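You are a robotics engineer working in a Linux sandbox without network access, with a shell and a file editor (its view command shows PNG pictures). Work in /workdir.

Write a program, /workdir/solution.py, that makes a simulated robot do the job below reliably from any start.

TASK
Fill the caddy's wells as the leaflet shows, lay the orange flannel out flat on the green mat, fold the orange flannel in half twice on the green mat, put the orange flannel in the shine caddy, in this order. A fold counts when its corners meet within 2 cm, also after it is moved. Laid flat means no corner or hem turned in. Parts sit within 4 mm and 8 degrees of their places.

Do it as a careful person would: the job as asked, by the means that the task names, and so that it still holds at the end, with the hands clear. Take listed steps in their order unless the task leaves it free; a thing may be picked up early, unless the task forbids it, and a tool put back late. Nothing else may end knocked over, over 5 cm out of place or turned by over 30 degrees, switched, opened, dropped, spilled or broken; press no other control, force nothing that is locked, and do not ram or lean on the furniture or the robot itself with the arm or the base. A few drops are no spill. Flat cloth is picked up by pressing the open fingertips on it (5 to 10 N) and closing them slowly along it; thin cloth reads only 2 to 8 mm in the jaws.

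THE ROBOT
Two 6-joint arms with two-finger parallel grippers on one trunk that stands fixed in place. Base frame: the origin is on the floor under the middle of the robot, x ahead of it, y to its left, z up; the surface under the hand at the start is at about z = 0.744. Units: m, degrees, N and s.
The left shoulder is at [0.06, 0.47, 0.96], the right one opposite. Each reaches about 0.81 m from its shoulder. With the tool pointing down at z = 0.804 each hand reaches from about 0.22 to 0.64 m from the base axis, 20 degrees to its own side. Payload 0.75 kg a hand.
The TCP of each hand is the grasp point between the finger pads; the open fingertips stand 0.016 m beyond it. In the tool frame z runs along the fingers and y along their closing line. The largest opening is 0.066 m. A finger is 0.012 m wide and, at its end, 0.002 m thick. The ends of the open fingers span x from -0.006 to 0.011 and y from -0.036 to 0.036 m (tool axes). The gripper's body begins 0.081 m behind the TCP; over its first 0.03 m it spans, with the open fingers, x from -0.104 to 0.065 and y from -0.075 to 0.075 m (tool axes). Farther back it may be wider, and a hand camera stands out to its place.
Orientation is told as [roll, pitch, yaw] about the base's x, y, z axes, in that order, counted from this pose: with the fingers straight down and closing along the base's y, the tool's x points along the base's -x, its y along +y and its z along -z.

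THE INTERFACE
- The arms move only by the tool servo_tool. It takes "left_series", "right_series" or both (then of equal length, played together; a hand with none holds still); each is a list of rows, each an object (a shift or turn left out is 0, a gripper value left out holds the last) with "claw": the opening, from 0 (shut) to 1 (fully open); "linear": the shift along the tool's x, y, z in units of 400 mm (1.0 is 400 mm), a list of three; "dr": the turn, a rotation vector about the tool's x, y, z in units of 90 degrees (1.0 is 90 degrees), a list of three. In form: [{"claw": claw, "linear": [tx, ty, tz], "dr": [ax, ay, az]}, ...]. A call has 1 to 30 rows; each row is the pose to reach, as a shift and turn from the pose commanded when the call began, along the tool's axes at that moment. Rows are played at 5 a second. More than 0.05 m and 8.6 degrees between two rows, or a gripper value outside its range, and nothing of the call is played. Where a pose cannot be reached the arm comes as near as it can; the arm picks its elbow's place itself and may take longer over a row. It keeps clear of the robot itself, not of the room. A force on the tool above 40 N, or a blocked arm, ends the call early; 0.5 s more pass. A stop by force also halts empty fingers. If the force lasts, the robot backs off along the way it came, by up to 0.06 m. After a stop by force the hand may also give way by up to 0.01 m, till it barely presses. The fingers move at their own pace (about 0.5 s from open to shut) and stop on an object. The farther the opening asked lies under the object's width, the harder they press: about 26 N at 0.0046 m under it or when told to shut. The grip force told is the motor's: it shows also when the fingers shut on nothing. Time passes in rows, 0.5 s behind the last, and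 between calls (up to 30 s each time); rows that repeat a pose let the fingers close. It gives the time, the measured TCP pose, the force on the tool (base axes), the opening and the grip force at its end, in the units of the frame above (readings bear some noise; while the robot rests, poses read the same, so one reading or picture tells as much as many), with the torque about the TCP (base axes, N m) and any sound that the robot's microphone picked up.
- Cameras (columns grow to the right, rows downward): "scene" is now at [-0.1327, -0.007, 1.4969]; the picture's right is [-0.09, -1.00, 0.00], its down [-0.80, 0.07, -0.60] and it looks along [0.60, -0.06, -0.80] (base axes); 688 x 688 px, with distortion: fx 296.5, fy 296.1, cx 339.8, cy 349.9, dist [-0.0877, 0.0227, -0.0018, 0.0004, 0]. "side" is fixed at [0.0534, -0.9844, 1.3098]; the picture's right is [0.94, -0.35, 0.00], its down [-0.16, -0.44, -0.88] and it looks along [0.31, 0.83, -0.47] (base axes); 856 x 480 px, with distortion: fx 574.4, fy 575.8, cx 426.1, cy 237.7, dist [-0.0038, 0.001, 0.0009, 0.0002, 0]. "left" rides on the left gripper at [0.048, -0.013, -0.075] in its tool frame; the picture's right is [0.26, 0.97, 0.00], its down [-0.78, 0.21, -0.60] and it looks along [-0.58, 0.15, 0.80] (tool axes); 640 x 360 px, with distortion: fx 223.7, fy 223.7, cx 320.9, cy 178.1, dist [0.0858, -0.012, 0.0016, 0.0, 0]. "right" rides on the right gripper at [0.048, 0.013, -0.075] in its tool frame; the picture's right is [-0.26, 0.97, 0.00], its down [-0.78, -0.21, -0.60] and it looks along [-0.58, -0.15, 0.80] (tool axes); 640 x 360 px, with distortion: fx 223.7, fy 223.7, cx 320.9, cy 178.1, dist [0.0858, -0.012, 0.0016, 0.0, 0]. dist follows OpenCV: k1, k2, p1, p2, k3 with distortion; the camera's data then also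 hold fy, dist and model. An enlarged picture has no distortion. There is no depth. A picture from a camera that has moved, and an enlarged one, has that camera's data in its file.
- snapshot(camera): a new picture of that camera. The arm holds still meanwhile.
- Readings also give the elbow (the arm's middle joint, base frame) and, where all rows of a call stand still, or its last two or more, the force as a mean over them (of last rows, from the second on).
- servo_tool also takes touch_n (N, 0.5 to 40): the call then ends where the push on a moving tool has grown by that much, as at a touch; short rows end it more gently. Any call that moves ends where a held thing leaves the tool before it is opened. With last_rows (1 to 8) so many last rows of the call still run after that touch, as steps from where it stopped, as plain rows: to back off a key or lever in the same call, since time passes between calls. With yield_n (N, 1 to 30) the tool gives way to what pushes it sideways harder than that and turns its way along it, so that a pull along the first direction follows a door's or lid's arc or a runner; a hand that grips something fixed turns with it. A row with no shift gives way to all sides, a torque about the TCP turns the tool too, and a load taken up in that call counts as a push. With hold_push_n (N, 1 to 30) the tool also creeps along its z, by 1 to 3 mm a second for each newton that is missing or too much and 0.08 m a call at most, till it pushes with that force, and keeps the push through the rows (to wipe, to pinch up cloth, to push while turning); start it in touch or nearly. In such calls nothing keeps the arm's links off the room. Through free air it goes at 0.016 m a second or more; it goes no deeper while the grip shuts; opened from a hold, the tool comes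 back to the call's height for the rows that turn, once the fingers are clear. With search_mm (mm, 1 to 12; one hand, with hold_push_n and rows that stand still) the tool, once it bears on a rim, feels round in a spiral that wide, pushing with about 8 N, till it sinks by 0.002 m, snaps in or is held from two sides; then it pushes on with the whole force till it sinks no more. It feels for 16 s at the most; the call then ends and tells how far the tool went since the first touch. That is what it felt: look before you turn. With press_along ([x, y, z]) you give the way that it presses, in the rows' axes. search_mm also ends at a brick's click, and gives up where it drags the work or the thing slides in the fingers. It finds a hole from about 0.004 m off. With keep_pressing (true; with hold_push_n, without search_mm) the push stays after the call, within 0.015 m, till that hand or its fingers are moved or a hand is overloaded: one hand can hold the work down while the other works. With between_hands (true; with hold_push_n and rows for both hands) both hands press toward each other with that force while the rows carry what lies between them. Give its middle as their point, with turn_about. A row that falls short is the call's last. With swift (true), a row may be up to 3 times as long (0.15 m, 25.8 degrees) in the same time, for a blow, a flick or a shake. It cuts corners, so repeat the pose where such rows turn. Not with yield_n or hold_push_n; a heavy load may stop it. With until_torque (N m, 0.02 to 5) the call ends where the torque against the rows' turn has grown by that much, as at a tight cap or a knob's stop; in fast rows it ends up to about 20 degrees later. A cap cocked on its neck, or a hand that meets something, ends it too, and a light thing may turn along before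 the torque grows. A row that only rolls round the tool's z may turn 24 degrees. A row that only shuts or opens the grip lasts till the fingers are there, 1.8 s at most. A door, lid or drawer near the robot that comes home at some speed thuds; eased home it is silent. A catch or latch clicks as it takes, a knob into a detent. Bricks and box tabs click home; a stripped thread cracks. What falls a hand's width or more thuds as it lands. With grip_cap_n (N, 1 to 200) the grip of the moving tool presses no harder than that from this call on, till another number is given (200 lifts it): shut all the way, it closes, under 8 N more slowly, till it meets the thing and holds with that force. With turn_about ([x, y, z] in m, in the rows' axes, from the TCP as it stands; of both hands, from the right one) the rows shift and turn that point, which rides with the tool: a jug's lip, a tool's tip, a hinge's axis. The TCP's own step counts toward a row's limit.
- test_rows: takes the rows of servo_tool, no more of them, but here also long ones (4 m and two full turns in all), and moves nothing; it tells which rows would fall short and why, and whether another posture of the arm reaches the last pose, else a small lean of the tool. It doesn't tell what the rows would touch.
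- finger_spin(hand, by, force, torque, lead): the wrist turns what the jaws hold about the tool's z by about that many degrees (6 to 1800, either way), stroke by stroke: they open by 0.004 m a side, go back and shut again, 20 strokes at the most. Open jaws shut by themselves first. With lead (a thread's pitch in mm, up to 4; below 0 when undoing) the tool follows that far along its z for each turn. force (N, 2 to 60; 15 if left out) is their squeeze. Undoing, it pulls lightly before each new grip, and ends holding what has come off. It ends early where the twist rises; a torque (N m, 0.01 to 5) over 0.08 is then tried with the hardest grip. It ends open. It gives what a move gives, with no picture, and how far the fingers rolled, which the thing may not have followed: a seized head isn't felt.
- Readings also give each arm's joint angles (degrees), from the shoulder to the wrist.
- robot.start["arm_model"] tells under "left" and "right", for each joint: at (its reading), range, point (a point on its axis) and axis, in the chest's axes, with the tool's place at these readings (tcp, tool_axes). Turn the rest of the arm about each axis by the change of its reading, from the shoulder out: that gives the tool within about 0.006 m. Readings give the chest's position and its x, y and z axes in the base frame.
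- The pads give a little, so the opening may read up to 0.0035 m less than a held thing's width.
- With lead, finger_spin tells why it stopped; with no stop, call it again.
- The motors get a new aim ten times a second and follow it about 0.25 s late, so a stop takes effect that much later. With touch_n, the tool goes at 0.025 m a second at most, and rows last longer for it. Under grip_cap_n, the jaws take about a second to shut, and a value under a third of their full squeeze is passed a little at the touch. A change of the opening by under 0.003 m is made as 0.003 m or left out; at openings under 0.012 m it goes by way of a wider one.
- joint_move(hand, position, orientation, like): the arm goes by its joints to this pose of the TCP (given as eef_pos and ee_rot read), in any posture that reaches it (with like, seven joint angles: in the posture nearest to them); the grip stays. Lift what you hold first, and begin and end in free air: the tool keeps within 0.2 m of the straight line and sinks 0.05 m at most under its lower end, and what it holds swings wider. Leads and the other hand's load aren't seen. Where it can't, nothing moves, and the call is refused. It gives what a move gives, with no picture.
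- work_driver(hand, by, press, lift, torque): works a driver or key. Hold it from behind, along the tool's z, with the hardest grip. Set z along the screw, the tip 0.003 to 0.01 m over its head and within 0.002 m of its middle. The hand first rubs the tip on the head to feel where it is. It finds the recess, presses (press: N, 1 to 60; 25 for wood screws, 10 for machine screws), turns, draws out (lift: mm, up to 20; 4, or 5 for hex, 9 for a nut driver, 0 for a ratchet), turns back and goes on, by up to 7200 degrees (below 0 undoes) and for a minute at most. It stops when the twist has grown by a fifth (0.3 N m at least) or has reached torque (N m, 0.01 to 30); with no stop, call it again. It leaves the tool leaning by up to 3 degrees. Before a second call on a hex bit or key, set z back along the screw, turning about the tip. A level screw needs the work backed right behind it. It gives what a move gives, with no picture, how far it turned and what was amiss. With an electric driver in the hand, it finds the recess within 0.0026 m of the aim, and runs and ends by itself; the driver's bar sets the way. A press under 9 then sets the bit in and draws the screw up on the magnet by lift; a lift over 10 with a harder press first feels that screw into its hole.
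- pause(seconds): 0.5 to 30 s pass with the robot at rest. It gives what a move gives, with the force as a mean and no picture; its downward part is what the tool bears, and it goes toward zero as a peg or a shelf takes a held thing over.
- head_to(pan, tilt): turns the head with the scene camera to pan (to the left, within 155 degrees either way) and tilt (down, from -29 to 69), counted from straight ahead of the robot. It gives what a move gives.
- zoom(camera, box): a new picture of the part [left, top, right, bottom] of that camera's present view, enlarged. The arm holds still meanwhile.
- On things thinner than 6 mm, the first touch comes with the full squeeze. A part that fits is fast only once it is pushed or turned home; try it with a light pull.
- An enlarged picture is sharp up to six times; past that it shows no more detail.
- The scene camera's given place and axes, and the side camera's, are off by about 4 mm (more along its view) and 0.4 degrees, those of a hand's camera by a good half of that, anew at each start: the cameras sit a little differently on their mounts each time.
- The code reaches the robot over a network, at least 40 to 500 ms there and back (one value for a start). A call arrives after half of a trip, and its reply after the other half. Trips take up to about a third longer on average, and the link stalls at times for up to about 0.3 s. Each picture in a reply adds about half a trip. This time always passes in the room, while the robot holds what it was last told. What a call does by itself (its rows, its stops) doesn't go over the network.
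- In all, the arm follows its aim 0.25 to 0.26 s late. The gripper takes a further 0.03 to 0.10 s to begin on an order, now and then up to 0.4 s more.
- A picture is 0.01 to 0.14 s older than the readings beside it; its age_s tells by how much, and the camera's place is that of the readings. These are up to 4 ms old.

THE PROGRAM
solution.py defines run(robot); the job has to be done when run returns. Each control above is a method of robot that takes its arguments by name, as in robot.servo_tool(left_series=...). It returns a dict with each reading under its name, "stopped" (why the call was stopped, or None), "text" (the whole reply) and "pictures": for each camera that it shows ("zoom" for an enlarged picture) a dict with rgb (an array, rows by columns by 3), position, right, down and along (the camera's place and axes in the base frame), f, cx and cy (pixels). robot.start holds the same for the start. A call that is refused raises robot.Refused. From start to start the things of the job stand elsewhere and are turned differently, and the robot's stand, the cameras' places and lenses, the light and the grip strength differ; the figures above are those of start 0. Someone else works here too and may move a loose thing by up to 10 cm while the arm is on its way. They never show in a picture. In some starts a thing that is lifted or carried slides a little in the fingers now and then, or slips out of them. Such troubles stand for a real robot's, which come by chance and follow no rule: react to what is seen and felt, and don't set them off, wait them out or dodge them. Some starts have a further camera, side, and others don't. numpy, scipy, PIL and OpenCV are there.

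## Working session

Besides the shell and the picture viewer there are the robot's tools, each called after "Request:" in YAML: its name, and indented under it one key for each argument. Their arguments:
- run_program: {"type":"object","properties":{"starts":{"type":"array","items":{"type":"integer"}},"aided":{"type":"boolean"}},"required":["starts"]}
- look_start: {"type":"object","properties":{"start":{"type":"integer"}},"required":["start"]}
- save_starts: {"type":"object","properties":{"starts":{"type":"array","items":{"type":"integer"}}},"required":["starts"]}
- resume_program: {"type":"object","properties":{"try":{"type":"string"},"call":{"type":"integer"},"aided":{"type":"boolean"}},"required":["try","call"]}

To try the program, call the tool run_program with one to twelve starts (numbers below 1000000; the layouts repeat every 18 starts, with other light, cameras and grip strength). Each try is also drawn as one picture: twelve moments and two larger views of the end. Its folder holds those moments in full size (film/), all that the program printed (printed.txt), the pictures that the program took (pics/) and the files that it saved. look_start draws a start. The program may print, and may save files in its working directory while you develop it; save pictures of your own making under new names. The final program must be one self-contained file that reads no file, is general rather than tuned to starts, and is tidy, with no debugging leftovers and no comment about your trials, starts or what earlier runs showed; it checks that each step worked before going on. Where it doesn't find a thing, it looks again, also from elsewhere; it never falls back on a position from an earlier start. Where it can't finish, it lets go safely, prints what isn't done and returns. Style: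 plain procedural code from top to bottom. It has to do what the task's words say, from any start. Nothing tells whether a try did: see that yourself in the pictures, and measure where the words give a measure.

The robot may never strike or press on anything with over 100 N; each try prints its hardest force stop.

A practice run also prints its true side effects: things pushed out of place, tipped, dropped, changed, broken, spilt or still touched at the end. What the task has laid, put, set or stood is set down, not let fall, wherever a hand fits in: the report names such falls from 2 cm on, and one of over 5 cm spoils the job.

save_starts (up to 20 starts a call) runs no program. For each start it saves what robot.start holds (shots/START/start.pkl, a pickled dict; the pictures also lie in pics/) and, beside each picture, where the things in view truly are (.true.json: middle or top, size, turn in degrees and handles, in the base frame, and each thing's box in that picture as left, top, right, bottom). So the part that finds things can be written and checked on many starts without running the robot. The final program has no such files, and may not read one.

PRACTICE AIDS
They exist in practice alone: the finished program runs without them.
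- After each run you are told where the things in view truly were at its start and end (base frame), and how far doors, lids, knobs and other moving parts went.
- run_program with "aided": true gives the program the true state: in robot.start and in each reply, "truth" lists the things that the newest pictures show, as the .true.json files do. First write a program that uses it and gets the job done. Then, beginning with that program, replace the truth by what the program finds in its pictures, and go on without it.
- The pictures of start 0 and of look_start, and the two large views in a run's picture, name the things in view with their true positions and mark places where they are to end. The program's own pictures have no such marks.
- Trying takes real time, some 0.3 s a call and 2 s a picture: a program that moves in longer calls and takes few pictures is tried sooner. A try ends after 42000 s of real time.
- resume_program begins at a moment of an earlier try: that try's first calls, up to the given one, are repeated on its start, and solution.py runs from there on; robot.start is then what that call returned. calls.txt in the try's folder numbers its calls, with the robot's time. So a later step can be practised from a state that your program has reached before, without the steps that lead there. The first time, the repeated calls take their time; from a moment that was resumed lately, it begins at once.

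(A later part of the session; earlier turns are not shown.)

```bash
cd /workdir && cat dev/30_parts.py
```

```text
# ---------------------------------------------------------------- seeing the parts

# Colours as weights of log red, green and blue, and the range of their sum, taken relative to the bench.
RED, WOOD, GREY = ((1, -1, 0), 0.4, 3.0), ((1, 0, -1), 0.25, 1.15), ((1, 0, -1), -0.4, 0.2)
BLACK, PALE, WARM = ((1, 1, 1), -9.0, -1.0), ((1, 1, 1), -0.3, 9.0), ((1, 0, -1), 0.3, 2.0)
GREEN = ((-1, 1, 0), 0.1, 3.0)
# The parts in the order of the leaflet and of the wells, in metres from their feet. "profile" gives heights and radii,
# "rims" the heights of sharp edges, "top" the colour on top and "bands" that of the side at some heights. "grip" is the
# height of the fingertips on a standing part. A fallen one is taken at its "waist", and its axis slopes by "droop".
PARTS = [
    {"name": "wax tin", "radius": 0.028, "height": 0.027, "grip": 0.010, "waist": 0.02, "droop": 0.0,
     "profile": ([0.0, 0.0175, 0.018, 0.0262], [0.027, 0.027, 0.028, 0.028]), "rims": [0.0, 0.018, 0.0262],
     "top": WARM, "bands": [(0.022, RED)]},
    {"name": "dauber", "radius": 0.014, "height": 0.078, "grip": 0.016, "waist": 0.022, "droop": 0.1,
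     "profile": ([0.001, 0.0165, 0.017, 0.027, 0.033, 0.048, 0.07, 0.078],
                 [0.0135, 0.0123, 0.014, 0.014, 0.007, 0.0065, 0.009, 0.005]), "rims": [0.001, 0.017, 0.027, 0.078],
     "top": WOOD, "bands": [(0.009, BLACK), (0.055, WOOD)]},
    {"name": "cream jar", "radius": 0.022, "height": 0.048, "grip": 0.018, "waist": 0.026, "droop": 0.0,
     "profile": ([0.001, 0.033, 0.036, 0.0473], [0.022, 0.022, 0.021, 0.021]), "rims": [0.001, 0.033, 0.036, 0.0473],
     "top": GREY, "bands": [(0.042, BLACK), (0.006, PALE)]},
    {"name": "edge dye bottle", "radius": 0.0165, "height": 0.075, "grip": 0.020, "waist": 0.04, "droop": 0.0,
     "profile": ([0.001, 0.003, 0.057, 0.061, 0.0615, 0.0745], [0.016, 0.0165, 0.0165, 0.0145, 0.0116, 0.0116]),
     "rims": [0.001, 0.0745], "top": GREY, "bands": [(0.068, BLACK)]}]
LYING = [heading(angle) for angle in np.radians(np.arange(0, 360, 12))]


def girth(part, z):
    return np.interp(z, *part["profile"], left=0.0, right=0.0)


def outline_marks(part, eye):
    """Points on the edges that a part shows to an eye in its own xz plane, and the way that these edges run."""
    points, tangents = [], []
    for z in part["rims"]:
        circle, normals = ring(girth(part, z), round(1300 * girth(part, z)))
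        points += list(circle + z * UP)
        tangents += list(np.cross(normals, UP))
    for z in np.arange(0.003, part["height"] - 0.002, 0.004):
        slope = (girth(part, z + 0.0002) - girth(part, z - 0.0002)) / 0.0004
        cosine = (girth(part, z) + slope * (eye[2] - z)) / eye[0]
        for angle in (math.acos(cosine), -math.acos(cosine)) if abs(cosine) < 1 else ():
            points.append(girth(part, z) * heading(angle) + z * UP)
            tangents.append(unit(slope * heading(angle) + UP))
    points, tangents = np.array(points), np.array(tangents)
    sight = (eye - points) / np.linalg.norm(eye - points, axis=1, keepdims=True)
    x, y, z = np.moveaxis(points + np.arange(0.001, 0.1, 0.001)[:, None, None] * sight, -1, 0)
    hidden = np.any(np.hypot(x, y) < girth(part, z) - 1e-4, 0)
    return points[~hidden], tangents[~hidden]


def edge_field(view, blur):
    """For each pixel, the doubled direction of its colour edge, of unit length where that edge is distinct."""
    if ("edges", blur) not in view:
        across, down = (cv2.Sobel(log_colours(view, blur), -1, *order) / 8 for order in ((1, 0), (0, 1)))
        view["edges", blur] = (np.stack([(across ** 2 - down ** 2).sum(-1), 2 * (across * down).sum(-1)], -1)
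                               / ((across ** 2 + down ** 2).sum(-1, keepdims=True) + (0.05 / blur) ** 2))
    return view["edges", blur]


def foot_of(part, place, axis):
    """The foot of a part that stands at a place, or lies there with its middle."""
    return place + (1 - axis[2]) * ((part["radius"] + 0.022 * part["droop"]) * UP - part["height"] / 2 * axis)


def coloured(view, points, colour):
    """For each row of points, the share of them that a picture shows in this colour."""
    weights, low, high = colour
    values = (np.log(sample(view["rgb"], project(view, points)) + 6.0) - state["bench"]) @ weights
    return np.mean((values > low) & (values < high), 1)


def match_part(view, part, feet, axis, cell):
    """How well a picture agrees with a part whose foot is at each of some points that lie near together."""
    if axis[2]:
        bands = [(ring(0.6 * girth(part, part["height"] - 0.003), 8)[0] + (part["height"] - 0.003) * UP, part["top"])]
    else:
        bands = [(ring(girth(part, z), 16)[0][[-2, -1, 0, 1, 2]] + z * UP, colour) for z, colour in part["bands"]]
        axis = unit(axis - part["droop"] * UP)
    eyes = view["position"] - feet
    toward = eyes - np.outer(eyes @ axis, axis)
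    spans = np.linalg.norm(toward, axis=1, keepdims=True)
    frames = np.stack([toward / spans, np.cross(axis, toward / spans), 0 * toward + axis], 1)
    points, tangents = outline_marks(part, np.array([spans.mean(), 0.0, eyes.mean(0) @ axis]))
    marks = feet[:, None] + points @ frames
    pixels = project(view, marks)
    along = (project(view, marks + 0.001 * tangents @ frames) - pixels) @ [1, 1j]
    field = edge_field(view, max(1, round(0.4 * cell * view["f"] / np.linalg.norm(eyes.mean(0)))))
    agree = -(sample(field, pixels) @ [1, -1j] * (along / (np.abs(along) + 1e-9)) ** 2).real
    above = marks[..., 2] > surface_at(feet)[:, 2:] - 0.005
    shown = (sample(free_of_fingers(view), pixels) * (marks[..., 0] > hidden_before(view, marks[..., 2]))
             * ((marks - view["position"]) @ view["along"] > 0.02) * above)
    tinted = np.prod([np.minimum(0.4 + coloured(view, feet[:, None] + band @ frames, colour), 1)
                      for band, colour in bands], 0)
    return (agree * shown).sum(1) / np.maximum(shown.sum(1), 0.6 * above.sum(1) + 1) * tinted


def around(place, reach, cell):
    return level_grid(place - reach, place + reach + cell / 2, cell, place[2]).reshape(-1, 3)


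def fanned(axis, degrees):
    return [axis] if axis[2] else [turn(UP * math.radians(angle)) @ axis for angle in degrees]


def spot_part(view, part, places, axes=(UP,)):
    """The best match for a part near one of these places and along one of these axes: its score, place and axis."""
    tiles = np.floor((places - places.min(0))[:, :2] / 0.1) @ [1, 100]
    matches = []
    for axis in axes:
        for tile in np.unique(tiles):
            scores = match_part(view, part, foot_of(part, places[tiles == tile], axis), axis, 0.003)
            matches.append((scores.max(), places[tiles == tile][scores.argmax()], axis))
    _, place, rough = max(matches, key=lambda match: match[0])
    near, matches = around(place, 0.003, 0.0005), []
    for axis in fanned(rough, range(-8, 9, 2)):
        scores = match_part(view, part, foot_of(part, near, axis), axis, 0.0005)
        matches.append((scores.max(), np.average(near, 0, np.maximum(scores - 0.9 * scores.max(), 1e-9)), axis))
    return max(matches, key=lambda match: match[0])


def bench_views():
    """Pictures of the bench, each with the places that it shows: from the scene camera, then from the hands'."""
    middle = state["mat"][1]
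    for low, high in (((0.19, -0.1), (0.66, middle + 0.57)), ((0.19, middle - 0.52), (0.66, -0.08))):
        view = scene_zoom(corners_of(np.r_[np.add(low, high) / 2, 0], np.subtract(high, low) / 2, BENCH_Z + 0.03))
        yield view, surface_at(level_grid(low, high, 0.003, 0.0).reshape(-1, 3))
    for x, y in [(x, y) for x in (0.27, 0.46) for y in middle + np.arange(0.45, -0.4, -0.2)]:
        hand = "left" if y > 0 else "right"
        facing = -SIDE[hand] * math.pi / 3
        park([other(hand)])
        approach({hand: carrying(hand, np.array([x, y, 0.9]) - 0.04 * heading(facing), facing)}, 0.0)
        view = hand_view(hand)
        state["bench"] = bench_seen(view)
        yield view, surface_at(around(np.array([x, y, 0.0]), 0.105, 0.003))


def find_part(number):
    """A part's place and axis, and the things that the fingers must keep off: x, y, radius and top of each."""
    wide = scene_view()
    state["bench"] = bench_seen(wide)
    things = [np.r_[point[:2], 0.0, WALL_Z] for point in from_frame(state["caddy"], box_outline(
        wide, state["caddy"], CADDY_HALF - 0.003, lambda side: WALL_Z, 25)[0]) if surface_at(point)[2] < DECK_Z]
    things += [np.r_[well_place(k)[:2], PARTS[k]["radius"], TRAY_Z + PARTS[k]["height"]] for k in state["filled"]]
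    heap = map_flannel(wide, BENCH_LOW, BENCH_HIGH, 0.003)
    if heap is not None:
        things += [np.r_[point[:2], 0.0, BENCH_Z + 0.025] for point in heap["grid"][heap["mask"]][::20]]
    for count, (view, places) in enumerate(bench_views()):
        if count == 0:
            others = [(part, spot_part(view, part, places)) for k, part in enumerate(PARTS)
                      if k != number and k not in state["filled"]]
            things += [np.r_[place[:2], part["radius"], place[2] + part["height"]]
                       for part, (score, place, _) in others if score > 0.44]
        for axes, least in (([UP], 0.47), (LYING, 0.52)):
            doubted = state["doubted"].setdefault((number, count, len(axes)), [])
            shunned = np.reshape(doubted + state["out of reach"], (-1, 3))
            fresh = np.all(np.linalg.norm(places[:, None] - shunned, axis=2) > 0.02, 1)
            score, place, axis = spot_part(view, PARTS[number], places[fresh], axes)
            log("SEEN", PARTS[number]["name"], count, "%.2f" % score, place, axis, thing(PARTS[number]["name"])["centre"], thing(PARTS[number]["name"])["tilt"])
            if score > least:
                if score < least + 0.13:
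                    doubted.append(place)
                return place, axis, things
    raise Trouble(f"the {PARTS[number]['name']} was not found")


def close_look(hand, part, place, axis):
    """The place and axis of a part under a hand, as the hand's camera sees it, or None if it isn't there."""
    view = hand_view(hand)
    state["bench"] = bench_seen(view)
    score, place, axis = spot_part(view, part, around(place, 0.016, 0.002), fanned(axis, (-12, 0, 12)))
    log("CLOSE", hand, part["name"], "%.2f" % score, place, axis, thing(part["name"])["centre"])
    return (place, axis) if score > 0.56 else None


def held_foot(view, part, foot):
    """The foot of an upright part in the fingers, in tool axes, with any slide or shift that the hand's camera shows."""
    position, axes = view["tool"]
    place = position + axes @ (foot + [0.0, -0.0011, 0.0])
    slides = place - np.outer(np.arange(-0.003, 0.025, 0.001), UP)
    scores = match_part(view, part, slides, UP, 0.003)
    if scores.max() > max(0.3, scores[:7].max() + 0.1):
        place = slides[scores.argmax()]
    near = around(place, 0.003, 0.00025)
    fits = match_part(view, part, near, UP, 0.0005) - 0.03 * (np.linalg.norm(near - place, axis=1) / 0.001) ** 2
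    log("HELD", "%.3f %.2f %.2f" % (0.001 * scores.argmax() - 0.003, scores.max(), fits.max()), np.round(1000 * (near[fits.argmax()] - place) @ axes, 1), opening(view["hand"]))
    return (near[fits.argmax()] - position) @ axes


def well_place(number):
    return from_frame(state["caddy"], np.r_[WELLS[number], TRAY_Z])


def well_seen(view, number, foot):
    """Where a well is, from the arc of its rim that a hand's camera sees past the part held over it, or None."""
    place, free = well_place(number), free_of_fingers(view)
    body = [ring(radius + 0.0005, 16)[0] + z * UP for z, radius in zip(*PARTS[number]["profile"])]
    covered = project(view, view["tool"][0] + view["tool"][1] @ foot + np.concatenate(body))
    cv2.fillConvexPoly(free, cv2.convexHull(np.int32(covered)), 0)
    circle, normals = ring(WELL_RADII[number], 90)
    for reach in (12, 6, 3):
        good, pixels, across = find_edges(view, at_height(place, DECK_Z) + circle, normals, reach, well_to_wood, free)
        fit = least_squares(lambda x: np.r_[edge_misses(view, at_height(x, DECK_Z) + circle[good], pixels, across),
                                            (x - well_place(number)[:2]) / 0.003],
                            place[:2], loss="soft_l1", x_scale=0.002)
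        place = at_height(fit.x, TRAY_Z)
    log("WELL", 1000 * (place - well_place(number)), np.sum(np.abs(fit.fun[:-2]) < 1.0))
    return place if np.sum(np.abs(fit.fun[:-2]) < 1.0) >= 12 else None


def leaning_top(views, number):
    """The top of a part that leans in its well, as some pictures show it, or None."""
    part, well, matches = PARTS[number], well_place(number), []
    feet = np.concatenate([around(well + z * UP, 0.004, 0.002) for z in (0.002, 0.005, 0.008, 0.011)])
    if coloured(views[0], [well + 0.007 * UP + ring(0.3 * WELL_RADII[number], 12)[0]], GREEN)[0] > 0.5:
        return None
    for axis in (unit(UP + slope * way) for slope in np.arange(0.1, 0.9, 0.06) for way in LYING):
        scores = np.mean([match_part(view, part, feet, axis, 0.002) for view in views], 0)
        matches.append((scores.max(), feet[scores.argmax()] + part["height"] * axis))
    score, top = max(matches, key=lambda match: match[0])
    log("LEANING %.2f" % score, top - well, thing(part["name"])["tilt"])
    return top if score > 0.45 - 0.1 * (len(views) - 1) else None


def look_at_wells():
    """Finds the caddy and notes which wells hold their parts. The hands must be out of the way. Gives the picture."""
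    view = find_caddy([k for k in range(4) if k not in state["filled"]])
    matches = [spot_part(view, part, around(well_place(k), 0.006, 0.002)) for k, part in enumerate(PARTS)]
    state["filled"] = [k for k, (score, place, _) in enumerate(matches)
                       if score > 0.42 and np.linalg.norm(place - well_place(k)) < 0.006]
    log("WELLS", state["filled"], [("%.2f" % m[0], np.round(1000 * (m[1] - well_place(k))[:2])) for k, m in enumerate(matches)])
    return view


# ---------------------------------------------------------------- filling the wells

CLEAR_Z = BENCH_Z + 0.1  # over the tallest part
PITCHES = np.radians([0, -8, 8, -16, 16, 24, 32])


def open_width(part):
    return min(2 * part["radius"] + 0.018, FULL_OPENING)


def holds(hand):
    return opening(hand) > 0.008


def hand_room(pose, width, things):
    """How far the hand, open this wide, stays from things: upright cylinders, each as x, y, radius and top."""
    x, y, radius, top = np.transpose(things)
    points = np.stack([np.c_[x, y, np.maximum(top - drop, BENCH_Z)] for drop in (0.0, 0.02, 0.04)])
    along, across, deep = np.moveaxis((points - pose[0]) @ pose[1], -1, 0)
    rise = TIP - deep
    front, back = (np.where(rise < start, 0.008 + 0.3 * rise, size) for start, size in ((0.09, 0.13), (0.07, 0.07)))
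    room = np.hypot(np.maximum(np.maximum(-along - front, along - back), 0),
                    np.maximum(np.abs(across) - np.minimum(width / 2 + 0.004 + 0.55 * rise, 0.08), 0)) - radius
    return room.min(initial=0.015, where=rise > -0.005)


def best_grip(hand, part, place, things, pitches):
    """The tool axes and pitch that leave the fingers round a standing part most room, the wrist turned little."""
    natural, tips, width = bearing(outward(hand, place)), place + part["grip"] * UP, open_width(part)
    options = sorted((0.002 * abs(roll) + 0.012 * abs(pitch)
                      - hand_room(tips_at(tips, pitched(natural + roll, pitch)), width, things), natural + roll, pitch)
                     for roll in np.radians(np.arange(-120, 121, 10)) for pitch in pitches)
    for _, facing, pitch in options:
        if is_free(hand, *tips_at(tips, pitched(facing, pitch)), width):
            return pitched(facing, pitch), pitch
    return None, None


def over(hand, point, axes):
    """The pose with the fingertips at a point, drawn toward the shoulder if the arm can't reach that."""
    position = tips_at(point, axes)[0]
    for _ in range(20):
        if not within_reach(hand, position, axes):
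            position = position - 0.004 * outward(hand, position)
    return position, axes


def withdraw(hand, part):
    """Opens the jaws and lifts the hand over all parts."""
    set_jaws({hand: open_width(part)}, 2)
    move(hand, *over(hand, at_height(held_point(hand), CLEAR_Z), state["goal"][hand][1]), step=0.015)
    reset_aim(hand)


def grip_point(part, place, axis, axes):
    if axis[2]:
        return place + part["grip"] * UP
    return foot_of(part, place, axis) + part["waist"] * axis + 0.007 * axes[:, 2]


def pick(hand, part, place, axis, axes):
    """Grips a part, guided by the hand's camera. Gives its foot in the tool's axes, or None with the hand up."""
    set_jaws({hand: open_width(part)})
    approach({hand: over(hand, at_height(grip_point(part, place, axis, axes), CLEAR_Z), axes)}, 0.0)
    top = place[2] + (part["height"] if axis[2] else 2 * part["radius"]) + 0.012
    for _ in range(2):
        seen = close_look(hand, part, place, axis)
        if seen is None:
            break
        axes = turn(UP * (1 - axis[2]) * (bearing(seen[1]) - bearing(axis))) @ axes
        place, axis = seen
        if move(hand, *tips_at(at_height(grip_point(part, place, axis, axes), top), axes), step=0.015)["stopped"]:
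            break
    else:
        settle([hand], 0.0015, 2)
        if not move(hand, *tips_at(grip_point(part, place, axis, axes), axes), step=0.01)["stopped"]:
            settle([hand], 0.001, 2)
            set_jaws({hand: 0.0}, 2)
            show(hand, "gripped")
            if abs(opening(hand) + 0.0015 - 2 * part["radius"]) < 0.005:
                position, axes = hand_pose(hand)
                return (foot_of(part, place, axis) - position) @ axes * [1, 0, 1]
    withdraw(hand, part)
    return None


def carry(hand, foot, points, axes, step=0.018):
    """Takes a held part's foot through points. False if the part is lost."""
    for point in points:
        if holds(hand):
            move(hand, *over(hand, point + axes @ (FINGERTIP - foot), axes), step=step)
    return holds(hand)


def set_off(hand, foot, end, axes, things):
    """Carries a held part toward an end, low while the way is clear, and lifts it. Gives that end at this height."""
    first = state["goal"][hand]
    start = first[0] + first[1] @ foot
    length = np.linalg.norm((end - start)[:2])
    x, y, radius, top = np.transpose(things)
    along, across, _ = to_frame(np.r_[start[:2], bearing(end - start)], np.c_[x, y, top]).T
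    near = (along > 0) & (along < length + 0.06) & (np.abs(across) < radius + 0.06)
    height = top.max(initial=MAT_Z, where=near) + 0.025
    share = max((along - radius - 0.085).min(initial=length, where=near), 0.0) / (length + 0.001)
    low = at_height(start + share * (end - start), max(start[2], MAT_Z + 0.018))
    carry(hand, foot, [at_height(start, low[2])], first[1])
    carry(hand, foot, [low, at_height(low, height)], blend(hand, first, (end, axes), share, False)[1])
    return at_height(end, height)


def stand_on_mat(hand, part, foot, spot, axes, things):
    """Carries a held part to a spot, lowers it till it bears and lets go. False if it was lost on the way."""
    held = carry(hand, foot, [set_off(hand, foot, spot, axes, things), spot + 0.022 * UP], axes)
    if held:
        play({hand: [state["aim"][hand]] * 9}, **push_down([hand], 3.0))
        show(hand, "stood")
        held = holds(hand)
    withdraw(hand, part)
    return held


def stand_up(part, place, axis, spot, things):
    """Takes a fallen part with the fingers slanting toward its foot, tips it upright and stands it at a spot."""
    options = []
    for slant, skew, hand in itertools.product(np.radians([-35, -25, -12, 0, 15]), (0, 0.15, -0.15, 0.3, -0.3), HANDS):
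        axes = pitched(bearing(axis) + skew, slant)
        pose = tips_at(grip_point(part, place, axis, axes), axes)
        if is_free(hand, *pose, open_width(part)):
            options.append((slant + abs(skew) - 60 * min(hand_room(pose, open_width(part), things), 0.004),
                            slant, skew, hand))
    if not options:
        state["out of reach"].append(place)
        return
    _, slant, skew, hand = min(options)
    axes = pitched(bearing(axis) + skew, slant)
    log("STAND UP", hand, slant, skew)
    park([other(hand)])
    foot = pick(hand, part, place, axis, axes)
    if foot is not None:
        carry(hand, foot, [at_height(foot_of(part, place, axis), CLEAR_Z)], axes)
        for pitch, facing in itertools.product(slant + np.radians(np.arange(90, 0, -4)), (1.9, 2.2, 1.6, 2.5)):
            axes = pitched(-SIDE[hand] * facing, pitch)
            if is_free(hand, spot + part["radius"] * math.cos(pitch - slant) * UP - axes @ foot, axes):
                break
        log("TIPPED", math.degrees(pitch - slant), facing)
        carry(hand, foot, [at_height(spot, CLEAR_Z)], axes)
        stand_on_mat(hand, part, foot, spot + part["radius"] * math.cos(pitch - slant) * UP, axes, things)


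def insert(number, foot, axes, things):
    """Carries the part in the right hand over the tray to its well and sinks it in. False if it didn't go in."""
    def foot_now():
        position, frame = hand_pose("right")
        return position + frame @ foot

    part, behind = PARTS[number], 0.075 * heading(state["caddy"][2])
    entry = set_off("right", foot, from_frame(state["caddy"], [WELLS[0, 0], CADDY_HALF[1], 0.0]) + behind, axes, things)
    lookout_point = at_height(well_place(number) - 0.008 * level(axes[:, 0]), DECK_Z + 0.045)
    if not carry("right", foot, [entry, lookout_point + behind, lookout_point], axes):
        return False
    view = hand_view("right")
    foot = held_foot(view, part, foot)
    well = well_seen(view, number, foot)
    if well is None or not carry("right", foot, [at_height(well, DECK_Z + 0.005)], axes, 0.012):
        return False
    settle(["right"], (0.0007, 0.0007, 0.0025), 12)
    show("right", "over well")
    carry("right", foot, [at_height(well, DECK_Z - 0.0045)], axes, 0.002)
    show("right", "tried %.4f" % (DECK_Z - foot_now()[2]))
    deepest = min(part["grip"] - 0.004, DECK_Z - TRAY_Z - 0.001)  # the fingertips must stay out of the well
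    if foot_now()[2] < DECK_Z - 0.004 and state["readings"]["right_wrist_force"][2] < 9.0:
        carry("right", foot, [at_height(well, DECK_Z - deepest)], axes, 0.003)
    elif holds("right") and deepest > 0.01:
        play({"right": [state["aim"]["right"]] * 3}, search_mm=4, **push_down(["right"], 6.0))
        take_stock("right")
    show("right", "seated %.4f" % (DECK_Z - foot_now()[2]))
    return foot_now()[2] < DECK_Z - 0.65 * deepest and np.linalg.norm((foot_now() - well)[:2]) < 0.007


def straighten(number, view):
    """Brings the top of a part that leans in its well over that well, between loose jaws. False if none leans there."""
    part, well, top = PARTS[number], well_place(number), leaning_top([view], number)
    if top is None:
        return False
    end, natural = well + max(part["height"] - 0.016, 0.015) * UP, bearing(outward("right", well))
    options = [pitched(bearing(top - well) + side * angle, pitch) for angle in np.radians([90, 70, 110, 50])
               for pitch in PITCHES for side in (1, -1) if abs(wrapped(bearing(top - well) + side * angle - natural)) < 2.1]
    axes = next((axes for axes in options if all(is_free("right", *tips_at(point, axes)) for point in (top, end))), None)
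    if axes is None:
        return False
    set_jaws({"right": open_width(part)})
    approach({"right": over("right", at_height(top, CLEAR_Z + 0.01), axes)}, 0.0)
    top = leaning_top([view, hand_view("right")], number)
    if top is not None:
        start = at_height(top + 0.008 * unit(well - top), max(top[2] - 0.016, end[2]))
        follow({"right": [tips_at(start + height * UP, axes) for height in (0.025, 0.0)]}, step=0.008)
        set_jaws({"right": 2 * girth(part, part["height"] - 0.008) + 0.003}, 3)
        if not move("right", *tips_at(end, axes), step=0.003)["stopped"]:
            settle(["right"], 0.001, 3)
            set_jaws({"right": 0.0}, 3)
    withdraw("right", part)
    return True


def free_spot(things):
    """A place on the mat or beside it where both hands reach, as far as need be from other things."""
    x, y, radius, _ = np.transpose(things)
    spots = [np.array([max(0.32, state["mat"][0] - 0.14) + ahead, -0.015 + aside, 0.0])
             for ahead in (0.0, 0.05, 0.1) for aside in (0.0, 0.02, -0.03)]
    return surface_at(max(spots, key=lambda spot: (np.hypot(x - spot[0], y - spot[1]) - radius).min(initial=0.05)))


def hand_over(part, place, spot, things):
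    """The nearer hand stands a part at a spot. False if it did not get there."""
    hand = nearer_first(place)[0]
    axes, pitch = best_grip(hand, part, place, things, PITCHES)
    spot_axes = None if axes is None else best_grip(hand, part, spot, things, [pitch])[0]
    if spot_axes is None:
        state["out of reach"].append(place)
        return False
    park([other(hand)])
    foot = pick(hand, part, place, UP, axes)
    return foot is not None and stand_on_mat(hand, part, foot, spot, spot_axes, things)


def fill_well(number):
    """One try at a well: the left hand stands the part on the mat, where the right hand takes it."""
    part = PARTS[number]
    place, axis, things = find_part(number)
    spot = free_spot(things)
    if not axis[2]:
        stand_up(part, place, axis, spot, things)
        return
    well_axes, pitch = best_grip("right", part, well_place(number), things, PITCHES)
    spot_axes = None if well_axes is None else best_grip("right", part, spot, things, [pitch])[0]
    if spot_axes is None:
        raise Trouble(f"the well of the {part['name']} is out of reach")
    log("WELL GRIP", pitch, math.degrees(attitude(well_axes)[0]))
    axes = best_grip("right", part, place, things, [pitch])[0]
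    if axes is None:
        if not hand_over(part, place, spot, things):
            return
        place, axes = spot, spot_axes
    park(["left"])
    foot = pick("right", part, place, UP, axes)
    if foot is None:
        return
    if not insert(number, foot, well_axes, things) and holds("right"):
        carry("right", foot, [at_height(held_point("right"), CLEAR_Z + 0.02)], well_axes)
        reset_aim("right")
        stand_on_mat("right", part, foot, spot, spot_axes, things)
    else:
        withdraw("right", part)


def fill_wells():
    """Fills the wells in the leaflet's order, looking at all of them after each try."""
    state["filled"], state["doubted"], state["out of reach"] = [], {}, []
    for _ in range(24):
        park(HANDS)
        view = look_at_wells()
        empty = [number for number in range(4) if number not in state["filled"]]
        mark("wells%d" % _)
        if not empty:
            return
        if not straighten(empty[0], view):
            fill_well(empty[0])
    raise Trouble("the wells could not all be filled")
```

```bash
cd /workdir && cat dev/60_fold.py dev/70_stow.py dev/80_job.py dev/e58.py dev/_cache.py | cut -c1-220
```

```text
# ---------------------------------------------------------------- folding

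# The way of the hands over the fold: reach beyond it and height, as shares of the cloth's length from there to the jaws.
FOLD_PATH = np.array([(-0.69, 0.55), (-0.32, 0.81), (0.05, 0.85), (0.42, 0.67), (0.69, 0.39), (0.88, 0.2), (1.0, 0.13)])
PEEL = 0.008  # how much higher and further they go with two layers


def look_beyond(start, near, far, width):
    """An enlarged view of the bench between two reaches beyond a frame, and the low and the high corner of that region."""
    region = corners_of(np.r_[from_frame(start, [(near + far) / 2, 0.0, 0.0])[:2], start[2]], ((far - near) / 2, width / 2), CLOTH_Z)
    return scene_zoom(region), region.min(0), region.max(0)


def on_mat(point, half):
    """The place nearest to a point where a cloth, this long and wide from its middle, lies on the mat."""
    room = MAT_HALF - np.r_[half, 0.0]
    return from_frame(state["mat"], np.clip(to_frame(state["mat"], point), 0.012 - room, room - (0.001, 0.01, 0.0)))[:2]


def draw_taut(flannel, hold):
    """Pulls the flannel toward the robot by the held hem. Gives the frame midway between the hands."""
    start = np.r_[min(0.275, state["mat"][0] - 0.087), on_mat(flannel["middle"], flannel["sides"][1:3] / 2)[1], state["mat"][2]]
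    carry_hem(start, [(0.025, 0.022), (0.0, 0.022)], hold, 0.01)
    settle(HANDS, 0.002, 1)
    return start


def fold_line(start, span, doubled):
    """The point of the taut flannel's middle stripe that lies beyond the left hand, and the bearing to fold it along.

    That is square to the stripe. The doubled flannel is folded along its length instead, so that its open corners meet."""
    flannel = map_flannel(*look_beyond(start, 0.07, 0.28, span + 0.11))
    VIEWS[-1][1]["tag"] = "look taut"; cloth("taut")
    if flannel is None:
        raise Trouble("the held flannel was not seen")
    flannel["middle"] = from_frame(start, [FLANNEL / 2 - HEM, 0.0, CLOTH_Z])
    across, along = (middle_line(flannel, start[2] + np.radians(about + np.arange(-12, 12, 0.25)))[0] for about in (0, 90))
    point = tips_of("left")[:2] - across[:2] * (across @ at_height(tips_of("left"), 1.0))
    log("FOLD LINE", point, "across %.1f along %.1f" % (math.degrees(bearing(across)), math.degrees(bearing(along)) - 90))
    return at_height(point, MAT_Z), bearing(along) - math.pi / 2 if doubled else bearing(across)


def layer_left(start, span):
    """Whether some of the flannel stayed on the mat where the hands have lifted its hem."""
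    view, low, high = look_beyond(start, -0.045, 0.005, span + 0.08)
    VIEWS[-1][1]["tag"] = "look lifted"; cloth("lifted")
    area = opened(tints_at(view, level_grid(low, high, CELL, CLOTH_Z))[0] > 0.6, 3).sum() * CELL ** 2
    log("LEFT %.0f" % (1e6 * area))
    return area > 0.0005


def fold_path(ends, lengths, yaw, pitch, peel):
    """Poses of the hands on their way over the fold to two ends. With a peel, they go higher and roll the fold further on."""
    peels = peel * np.interp(FOLD_PATH[:, 1], (FOLD_PATH[-1, 1], FOLD_PATH[:, 1].max()), (0, 1))
    return [hem_poses(ends + np.outer(lengths, (reach - 1) * heading(yaw) + height * UP) + more * (heading(yaw) + UP), yaw, pitch)
            for (reach, height), more in zip(FOLD_PATH, peels)]


def shortfall(yaw):
    """By how much the held corners will fall short of the far ones. The left hand's camera sees their stripe and that far edge."""
    grid = level_grid((-0.075, -0.05), (0.06, -0.02), CELL, CLOTH_Z)
    warmth, redness, _ = tints_at(hand_view("left"), from_frame(np.r_[tips_of("left")[:2], yaw], grid))
    VIEWS[-1][1]["tag"] = "s laid"; cloth("laid")
    reaches, is_cloth = grid[:, 0, 0], warmth > 0.5
    if is_cloth.mean() < 0.3:
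        return 0.0
    edge = np.median(reaches[(opened(~is_cloth, 5) & (reaches > 0.004)[:, None] | (reaches > 0.055)[:, None]).argmax(0)])
    contrast = line_contrast(stripes_in(warmth, redness, is_cloth).T)[:, reaches[7:-7] < -0.018]
    stripe = np.median([reaches[7 + part.mean(0).argmax()] for part in np.array_split(contrast, 3)])
    log("SHORTFALL edge %.0f stripe %.0f e %.0f" % (1000 * edge, 1000 * stripe, 1000 * (edge - stripe) - 70))
    return edge - stripe - 0.07


def lay_on_corners(ends, lengths, yaw, pitch):
    """Takes the held hem over the fold again till it lies over the far one. Just pulling it there would drag the whole flannel."""
    peel = PEEL
    for tolerance in (0.005, 0.006, 0.008):
        short = np.clip(shortfall(yaw), -0.02, np.clip(leaflet_room(ends[0]) - 0.018, 0.0, 0.015))
        if abs(short) < tolerance:
            return
        ends, peel = ends + short * heading(yaw), np.clip(peel + 1.5 * short, -0.015, 0.035)
        path = fold_path(ends, lengths, yaw, pitch, peel)
        follow_both(path[-2:1:-1] + path[3:], 0.015)
        settle(HANDS, 0.0015, 2)
    log("LAST", shortfall(yaw))


def fold(flannel, gaps, pitch, doubled):
    """Both hands pinch the near hem, these gaps from its ends, and carry it onto the far one.

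    Each goes to its mirror image beyond the fold: the cloth doesn't shear, so any other way would skew the fold."""
    spots = near_spots(flannel, gaps)
    span = line_of(spots["left"][0], spots["right"][0])[2]
    poses = next(filter(None, (hem_grips(spots, pitch, roll=3.5 * doubled, depth=depth) for depth in np.arange(0.01, 0.026, 0.003))), None)
    if poses is None:
        raise Trouble("the flannel's hem is out of reach")
    if not pinch_hem(poses, spots):
        return
    start = draw_taut(flannel, (span, pitch))
    point, yaw = fold_line(start, span, doubled)
    tips = np.array([at_height(tips_of(hand), MAT_Z) for hand in HANDS])
    lengths = np.clip((point - tips) @ heading(yaw), 0.075, 0.13)
    log("LENGTHS", np.round(1000 * lengths))
    ends = tips + np.outer(2 * lengths + 0.005 * doubled, heading(yaw))
    path = fold_path(ends, lengths, yaw, pitch, PEEL * doubled)
    follow_both(path[:1], 0.015)
    if doubled and layer_left(start, span) or not holding(HANDS):
        carry_hem(start, [(0.0, 0.022), (-0.01, 0.012)], (span, pitch), 0.015)
    else:
        follow_both(path[1:], 0.015)
        settle(HANDS, 0.0015, 2)
        if doubled:
            lay_on_corners(ends, lengths, yaw, pitch)
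        peek(HANDS, "laid")
    let_go(HANDS)


def first_fold(flannel):
    fold(flannel, (0.016, 0.016), FACE_TO_FACE, False)


def second_fold(flannel):
    """The left hand keeps so near the closed edge that it stands on both layers, whichever of them is the wider."""
    fold(flannel, (flannel["sides"][2] - 0.111, 0.014), BACK_TO_BACK, True)


def corner_stripes(flannel, number, parts):
    """The ways along both sides from a corner of the box, and how far along each the top layer's stripe runs, in parts."""
    before, corner, after = (flannel["box"][(number + k) % 4] for k in (-1, 0, 1))
    ways = np.array([level(after - corner), level(before - corner)])
    return ways, np.r_[stripe_depths(flannel, corner + 0.115 * ways[1], corner + 0.025 * ways[1], parts, 0.042),
                       stripe_depths(flannel, corner + 0.025 * ways[0], corner + 0.115 * ways[0], parts, 0.042)]


def top_corner(flannel, number, height):
    """Where a corner of the top layer belongs, at a height over the mat, as its stripes tell."""
    ways, depths = corner_stripes(flannel, number, 1)
    point = flannel["box"][number] + (depths - FIRST_STRIPE + 0.004) @ ways
    return point + height * (state["lens"]["position"] - point) / (state["lens"]["position"] - point)[2]


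def corner_spot(flannel, number, height, way):
    """The spot at a top corner's end of the hem that lies across the side toward the next corner (way 1) or the last (-1)."""
    inward, along = (level(flannel["box"][(number + k) % 4] - flannel["box"][number]) for k in (way, -way))
    return top_corner(flannel, number, height) + 0.013 * along, inward


def stroke_strip(flannel):
    stroke_hem(top_corner(flannel, FAR_LEFT, 0.003), top_corner(flannel, FAR_RIGHT, 0.003), FACE_TO_FACE)


def crimp_strip(flannel):
    """Only the corner that will lie inside. The other is taken better while it is a little raised."""
    crimp(*corner_spot(flannel, FAR_RIGHT, 0.003, -1))


def turn_strip(flannel):
    """Presses both hands on the doubled flannel and turns it, so that its closed edge lies on the right."""
    end = np.r_[on_mat([0.425, 0.0, 0.0], (FLANNEL / 2, FLANNEL / 4)), state["mat"][2] + math.pi / 2 + 0.06]
    path = [side_by_side({hand: (from_frame(frame, [-0.01, 0.1 * SIDE[hand], MAT_Z + 0.004]), frame[2],
                                 8 * outward(hand, np.r_[frame[:2], 0.0])) for hand in HANDS})
            for frame in np.linspace(flannel["frame"], end, 9)]
    approach(path[0])
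    go(path[0], 0.03 * UP, step=0.02, jaws=0.0)
    press(path[0], 4.0)
    follow_both(path[1:], 0.008)
    rise(HANDS, 0.06 * UP)


def stroke_packet(flannel):
    stroke_hem(top_corner(flannel, FAR_LEFT, 0.007), top_corner(flannel, FAR_RIGHT, 0.007), BACK_TO_BACK)


def turn_packet(flannel):
    """Presses both fingertips on the twice folded flannel, draws it near and turns its open corner toward the robot."""
    start, end = flannel["box"].mean(0), np.r_[on_mat([0.38, -0.08, 0.0], (0.095, 0.095)), CLOTH_Z]
    facing = bearing(outward("right", start)) - 0.25
    path = [pressing("right", start + math.sin(angle) * (end - start), facing + angle) for angle in np.linspace(0, math.pi / 2, 9)]
    if None in path:
        raise Trouble("the folded flannel is out of reach")
    approach({"right": path[0]})
    go({"right": path[0]}, 0.03 * UP, step=0.02, jaws=FULL_OPENING)
    press({"right": path[0]}, 4.0)
    follow({"right": path[1:]}, step=0.008)
    state["open corner"] = heading(0.7 * math.pi)
    rise(["right"], 0.06 * UP)


def crimp_packet(flannel):
    crimp(*corner_spot(flannel, open_corner(flannel), 0.007, 1))


def open_corner(flannel):
    """The number of the corner of the box where the flannel's own corners meet."""
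    return np.argmax(flannel["box"] @ state["open corner"])


def has_shape(flannel, share, width, length):
    """Whether the flannel covers this share of its area, in a rectangle of about this size."""
    return (abs(flannel["area"] / FLANNEL ** 2 - share - 0.025) < 0.05 and flannel["gaps"].max() < 0.028
            and np.abs(flannel["sides"] - [width, length] * 2 - 0.004).max() < 0.028)


def lies_on_mat(flannel):
    return overhang(flannel["box"]) < 0.025


def corner_meets(flannel, number):
    """Whether the top layer's stripes put its corner over the outermost one, and none is missing there."""
    ways, depths = corner_stripes(flannel, number, 3)
    misses = np.median(depths.reshape(2, 3), 1) - FIRST_STRIPE
    log("MEETS", number, np.round(1000 * depths), "gap %.0f" % (1000 * flannel["gaps"][number]))
    return np.linalg.norm(misses) < 0.017 and flannel["gaps"][number] < 0.017


def is_doubled(flannel):
    return has_shape(flannel, 0.5, FLANNEL, FLANNEL / 2) and lies_on_mat(flannel)


def hems_meet(flannel):
    return is_doubled(flannel) and corner_meets(flannel, FAR_LEFT) and corner_meets(flannel, FAR_RIGHT)


def is_lengthwise(flannel):
    return has_shape(flannel, 0.5, FLANNEL / 2, FLANNEL) and lies_on_mat(flannel)


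def is_quartered(flannel):
    return has_shape(flannel, 0.25, FLANNEL / 2, FLANNEL / 2)


def corners_meet(flannel):
    return (is_quartered(flannel) and lies_on_mat(flannel) and corner_meets(flannel, open_corner(flannel))
            and flannel["sides"].max() < FLANNEL / 2 + 0.021)


# ---------------------------------------------------------------- putting the flannel in the caddy

TRAY_MIDDLE = np.array([0.04, 0.0, 0.0])  # in the caddy's frame
TRAY_HALF = np.array([0.0975, 0.115])
# The way of the closed corner over the tray's left wall: left of the tray's middle, height over its floor, and turn.
STOW_PATH = ((0.2, 0.023, -0.2), (0.15, 0.05, -0.4), (0.08, 0.05, -0.6), (0.0, 0.05, -0.6), (-0.05, 0.03, -0.6),
             (-0.07, 0.008, -0.6))


def stow(flannel):
    """The right hand pinches the closed corner, which keeps the layers together, and draws the flannel into the tray."""
    find_caddy([])
    corner = flannel["box"][open_corner(flannel) - 2]
    inward = level(flannel["box"].mean(0) - corner)
    pose = pressing("right", corner + 0.017 * inward, bearing(np.cross(inward, UP)), 0, 3.0 * inward)
    if pose is None:
        raise Trouble("the folded flannel is out of reach")
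    approach({"right": pose})
    if not pinch({"right": pose}, {"right": 0.023 * inward}, 0.05, 9.0, 0.012 * UP):
        return
    log("THICK %.4f" % thickness("right")); cloth("up")
    start = to_frame(state["caddy"], held_point("right")) - TRAY_MIDDLE
    stages = [stage for stage in STOW_PATH[:-1] if stage[0] < start[1]] + [STOW_PATH[-1]]
    follow({"right": [carrying("right", from_frame(state["caddy"], TRAY_MIDDLE + [0.016, left, TRAY_Z + height]),
                               state["caddy"][2] + math.pi / 4 + angle) for left, height, angle in stages]}, step=0.012)
    cloth("laid")
    set_jaws({"right": 0.03}, 4)
    go(goals(["right"]), 0.09 * UP, step=0.015)


def is_stowed(flannel):
    inside = np.abs(to_frame(state["caddy"], flannel["box"]) - TRAY_MIDDLE)[:, :2] < TRAY_HALF + (0.025, 0.008)
    return is_quartered(flannel) and inside.all() and corner_meets(flannel, open_corner(flannel))


# ---------------------------------------------------------------- the job

TASKS = ("fill the caddy's wells", "lay the flannel flat on the mat", "fold it twice", "put it in the caddy")
FOLDING = ((first_fold, is_doubled), (stroke_strip, is_doubled), (crimp_strip, hems_meet), (turn_strip, is_lengthwise),
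           (second_fold, is_quartered), (stroke_packet, is_quartered), (turn_packet, is_quartered), (crimp_packet, corners_meet))


def carry_out(steps, flannel, as_before):
    """Takes steps in turn, each with the test of its outcome, and repeats one that left the flannel as it was.

    Gives the flannel's map, and whether all went well."""
    for step, as_wanted in steps:
        for tries_left in (2, 1, 0):
            try:
                step(flannel)
            except Trouble as trouble:
                log("TROUBLE", trouble)
                tries_left = 0
            release()
            flannel = seen("look " + step.__name__)[0]
            if as_wanted(flannel):
                break
            log("NOT", as_wanted.__name__)
            if not (tries_left and as_before(flannel)):
                return flannel, False
        as_before = as_wanted
    return flannel, True


def fold_and_put_away():
    """Lays the flannel flat, folds it twice and puts it in the caddy. Where a step spoils it, all begins again."""
    for attempt in range(4):
        flannel = lay_flat()
        state["done"], state["open corner"] = 2, heading(math.pi / 4)
        flannel, went_well = carry_out(FOLDING, flannel, is_flat)
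        if went_well and not REDO(attempt):
            state["done"] = 3
            flannel, went_well = carry_out([(stow, is_stowed)], flannel, is_quartered)
            if went_well:
                state["done"] = 4
                return
        state["done"] = 1
        hang_out(flannel, state["open corner"])
        release()
    raise Trouble("the folds did not hold")

def REDO(attempt): return attempt == 0

@guarded
def run(robot):
    PEEK.update(["laid"])
    prepare(robot)
    fill_wells()
    park(HANDS)
    fold_and_put_away()
    look_at_wells()

CACHE = b'eJy1mnk0lX3bvw2RiFRIhFTGyhyy2acp8zxlnud5nmUmosxziZRCxkq12aeKZEiay1wpFY0SDeqnW8/7vL91P6+nf+7rDyyuY6+1P8uxPuf53VfcqvxTshR/XTF5goLqcJrZUffOhxp1PJgb3OZ54Ks6tvz6/mVYXTGI/a/71BVD5PuXrpvBeUtIBq1LYKBfYNBfP6/ydnENzstg8w
```

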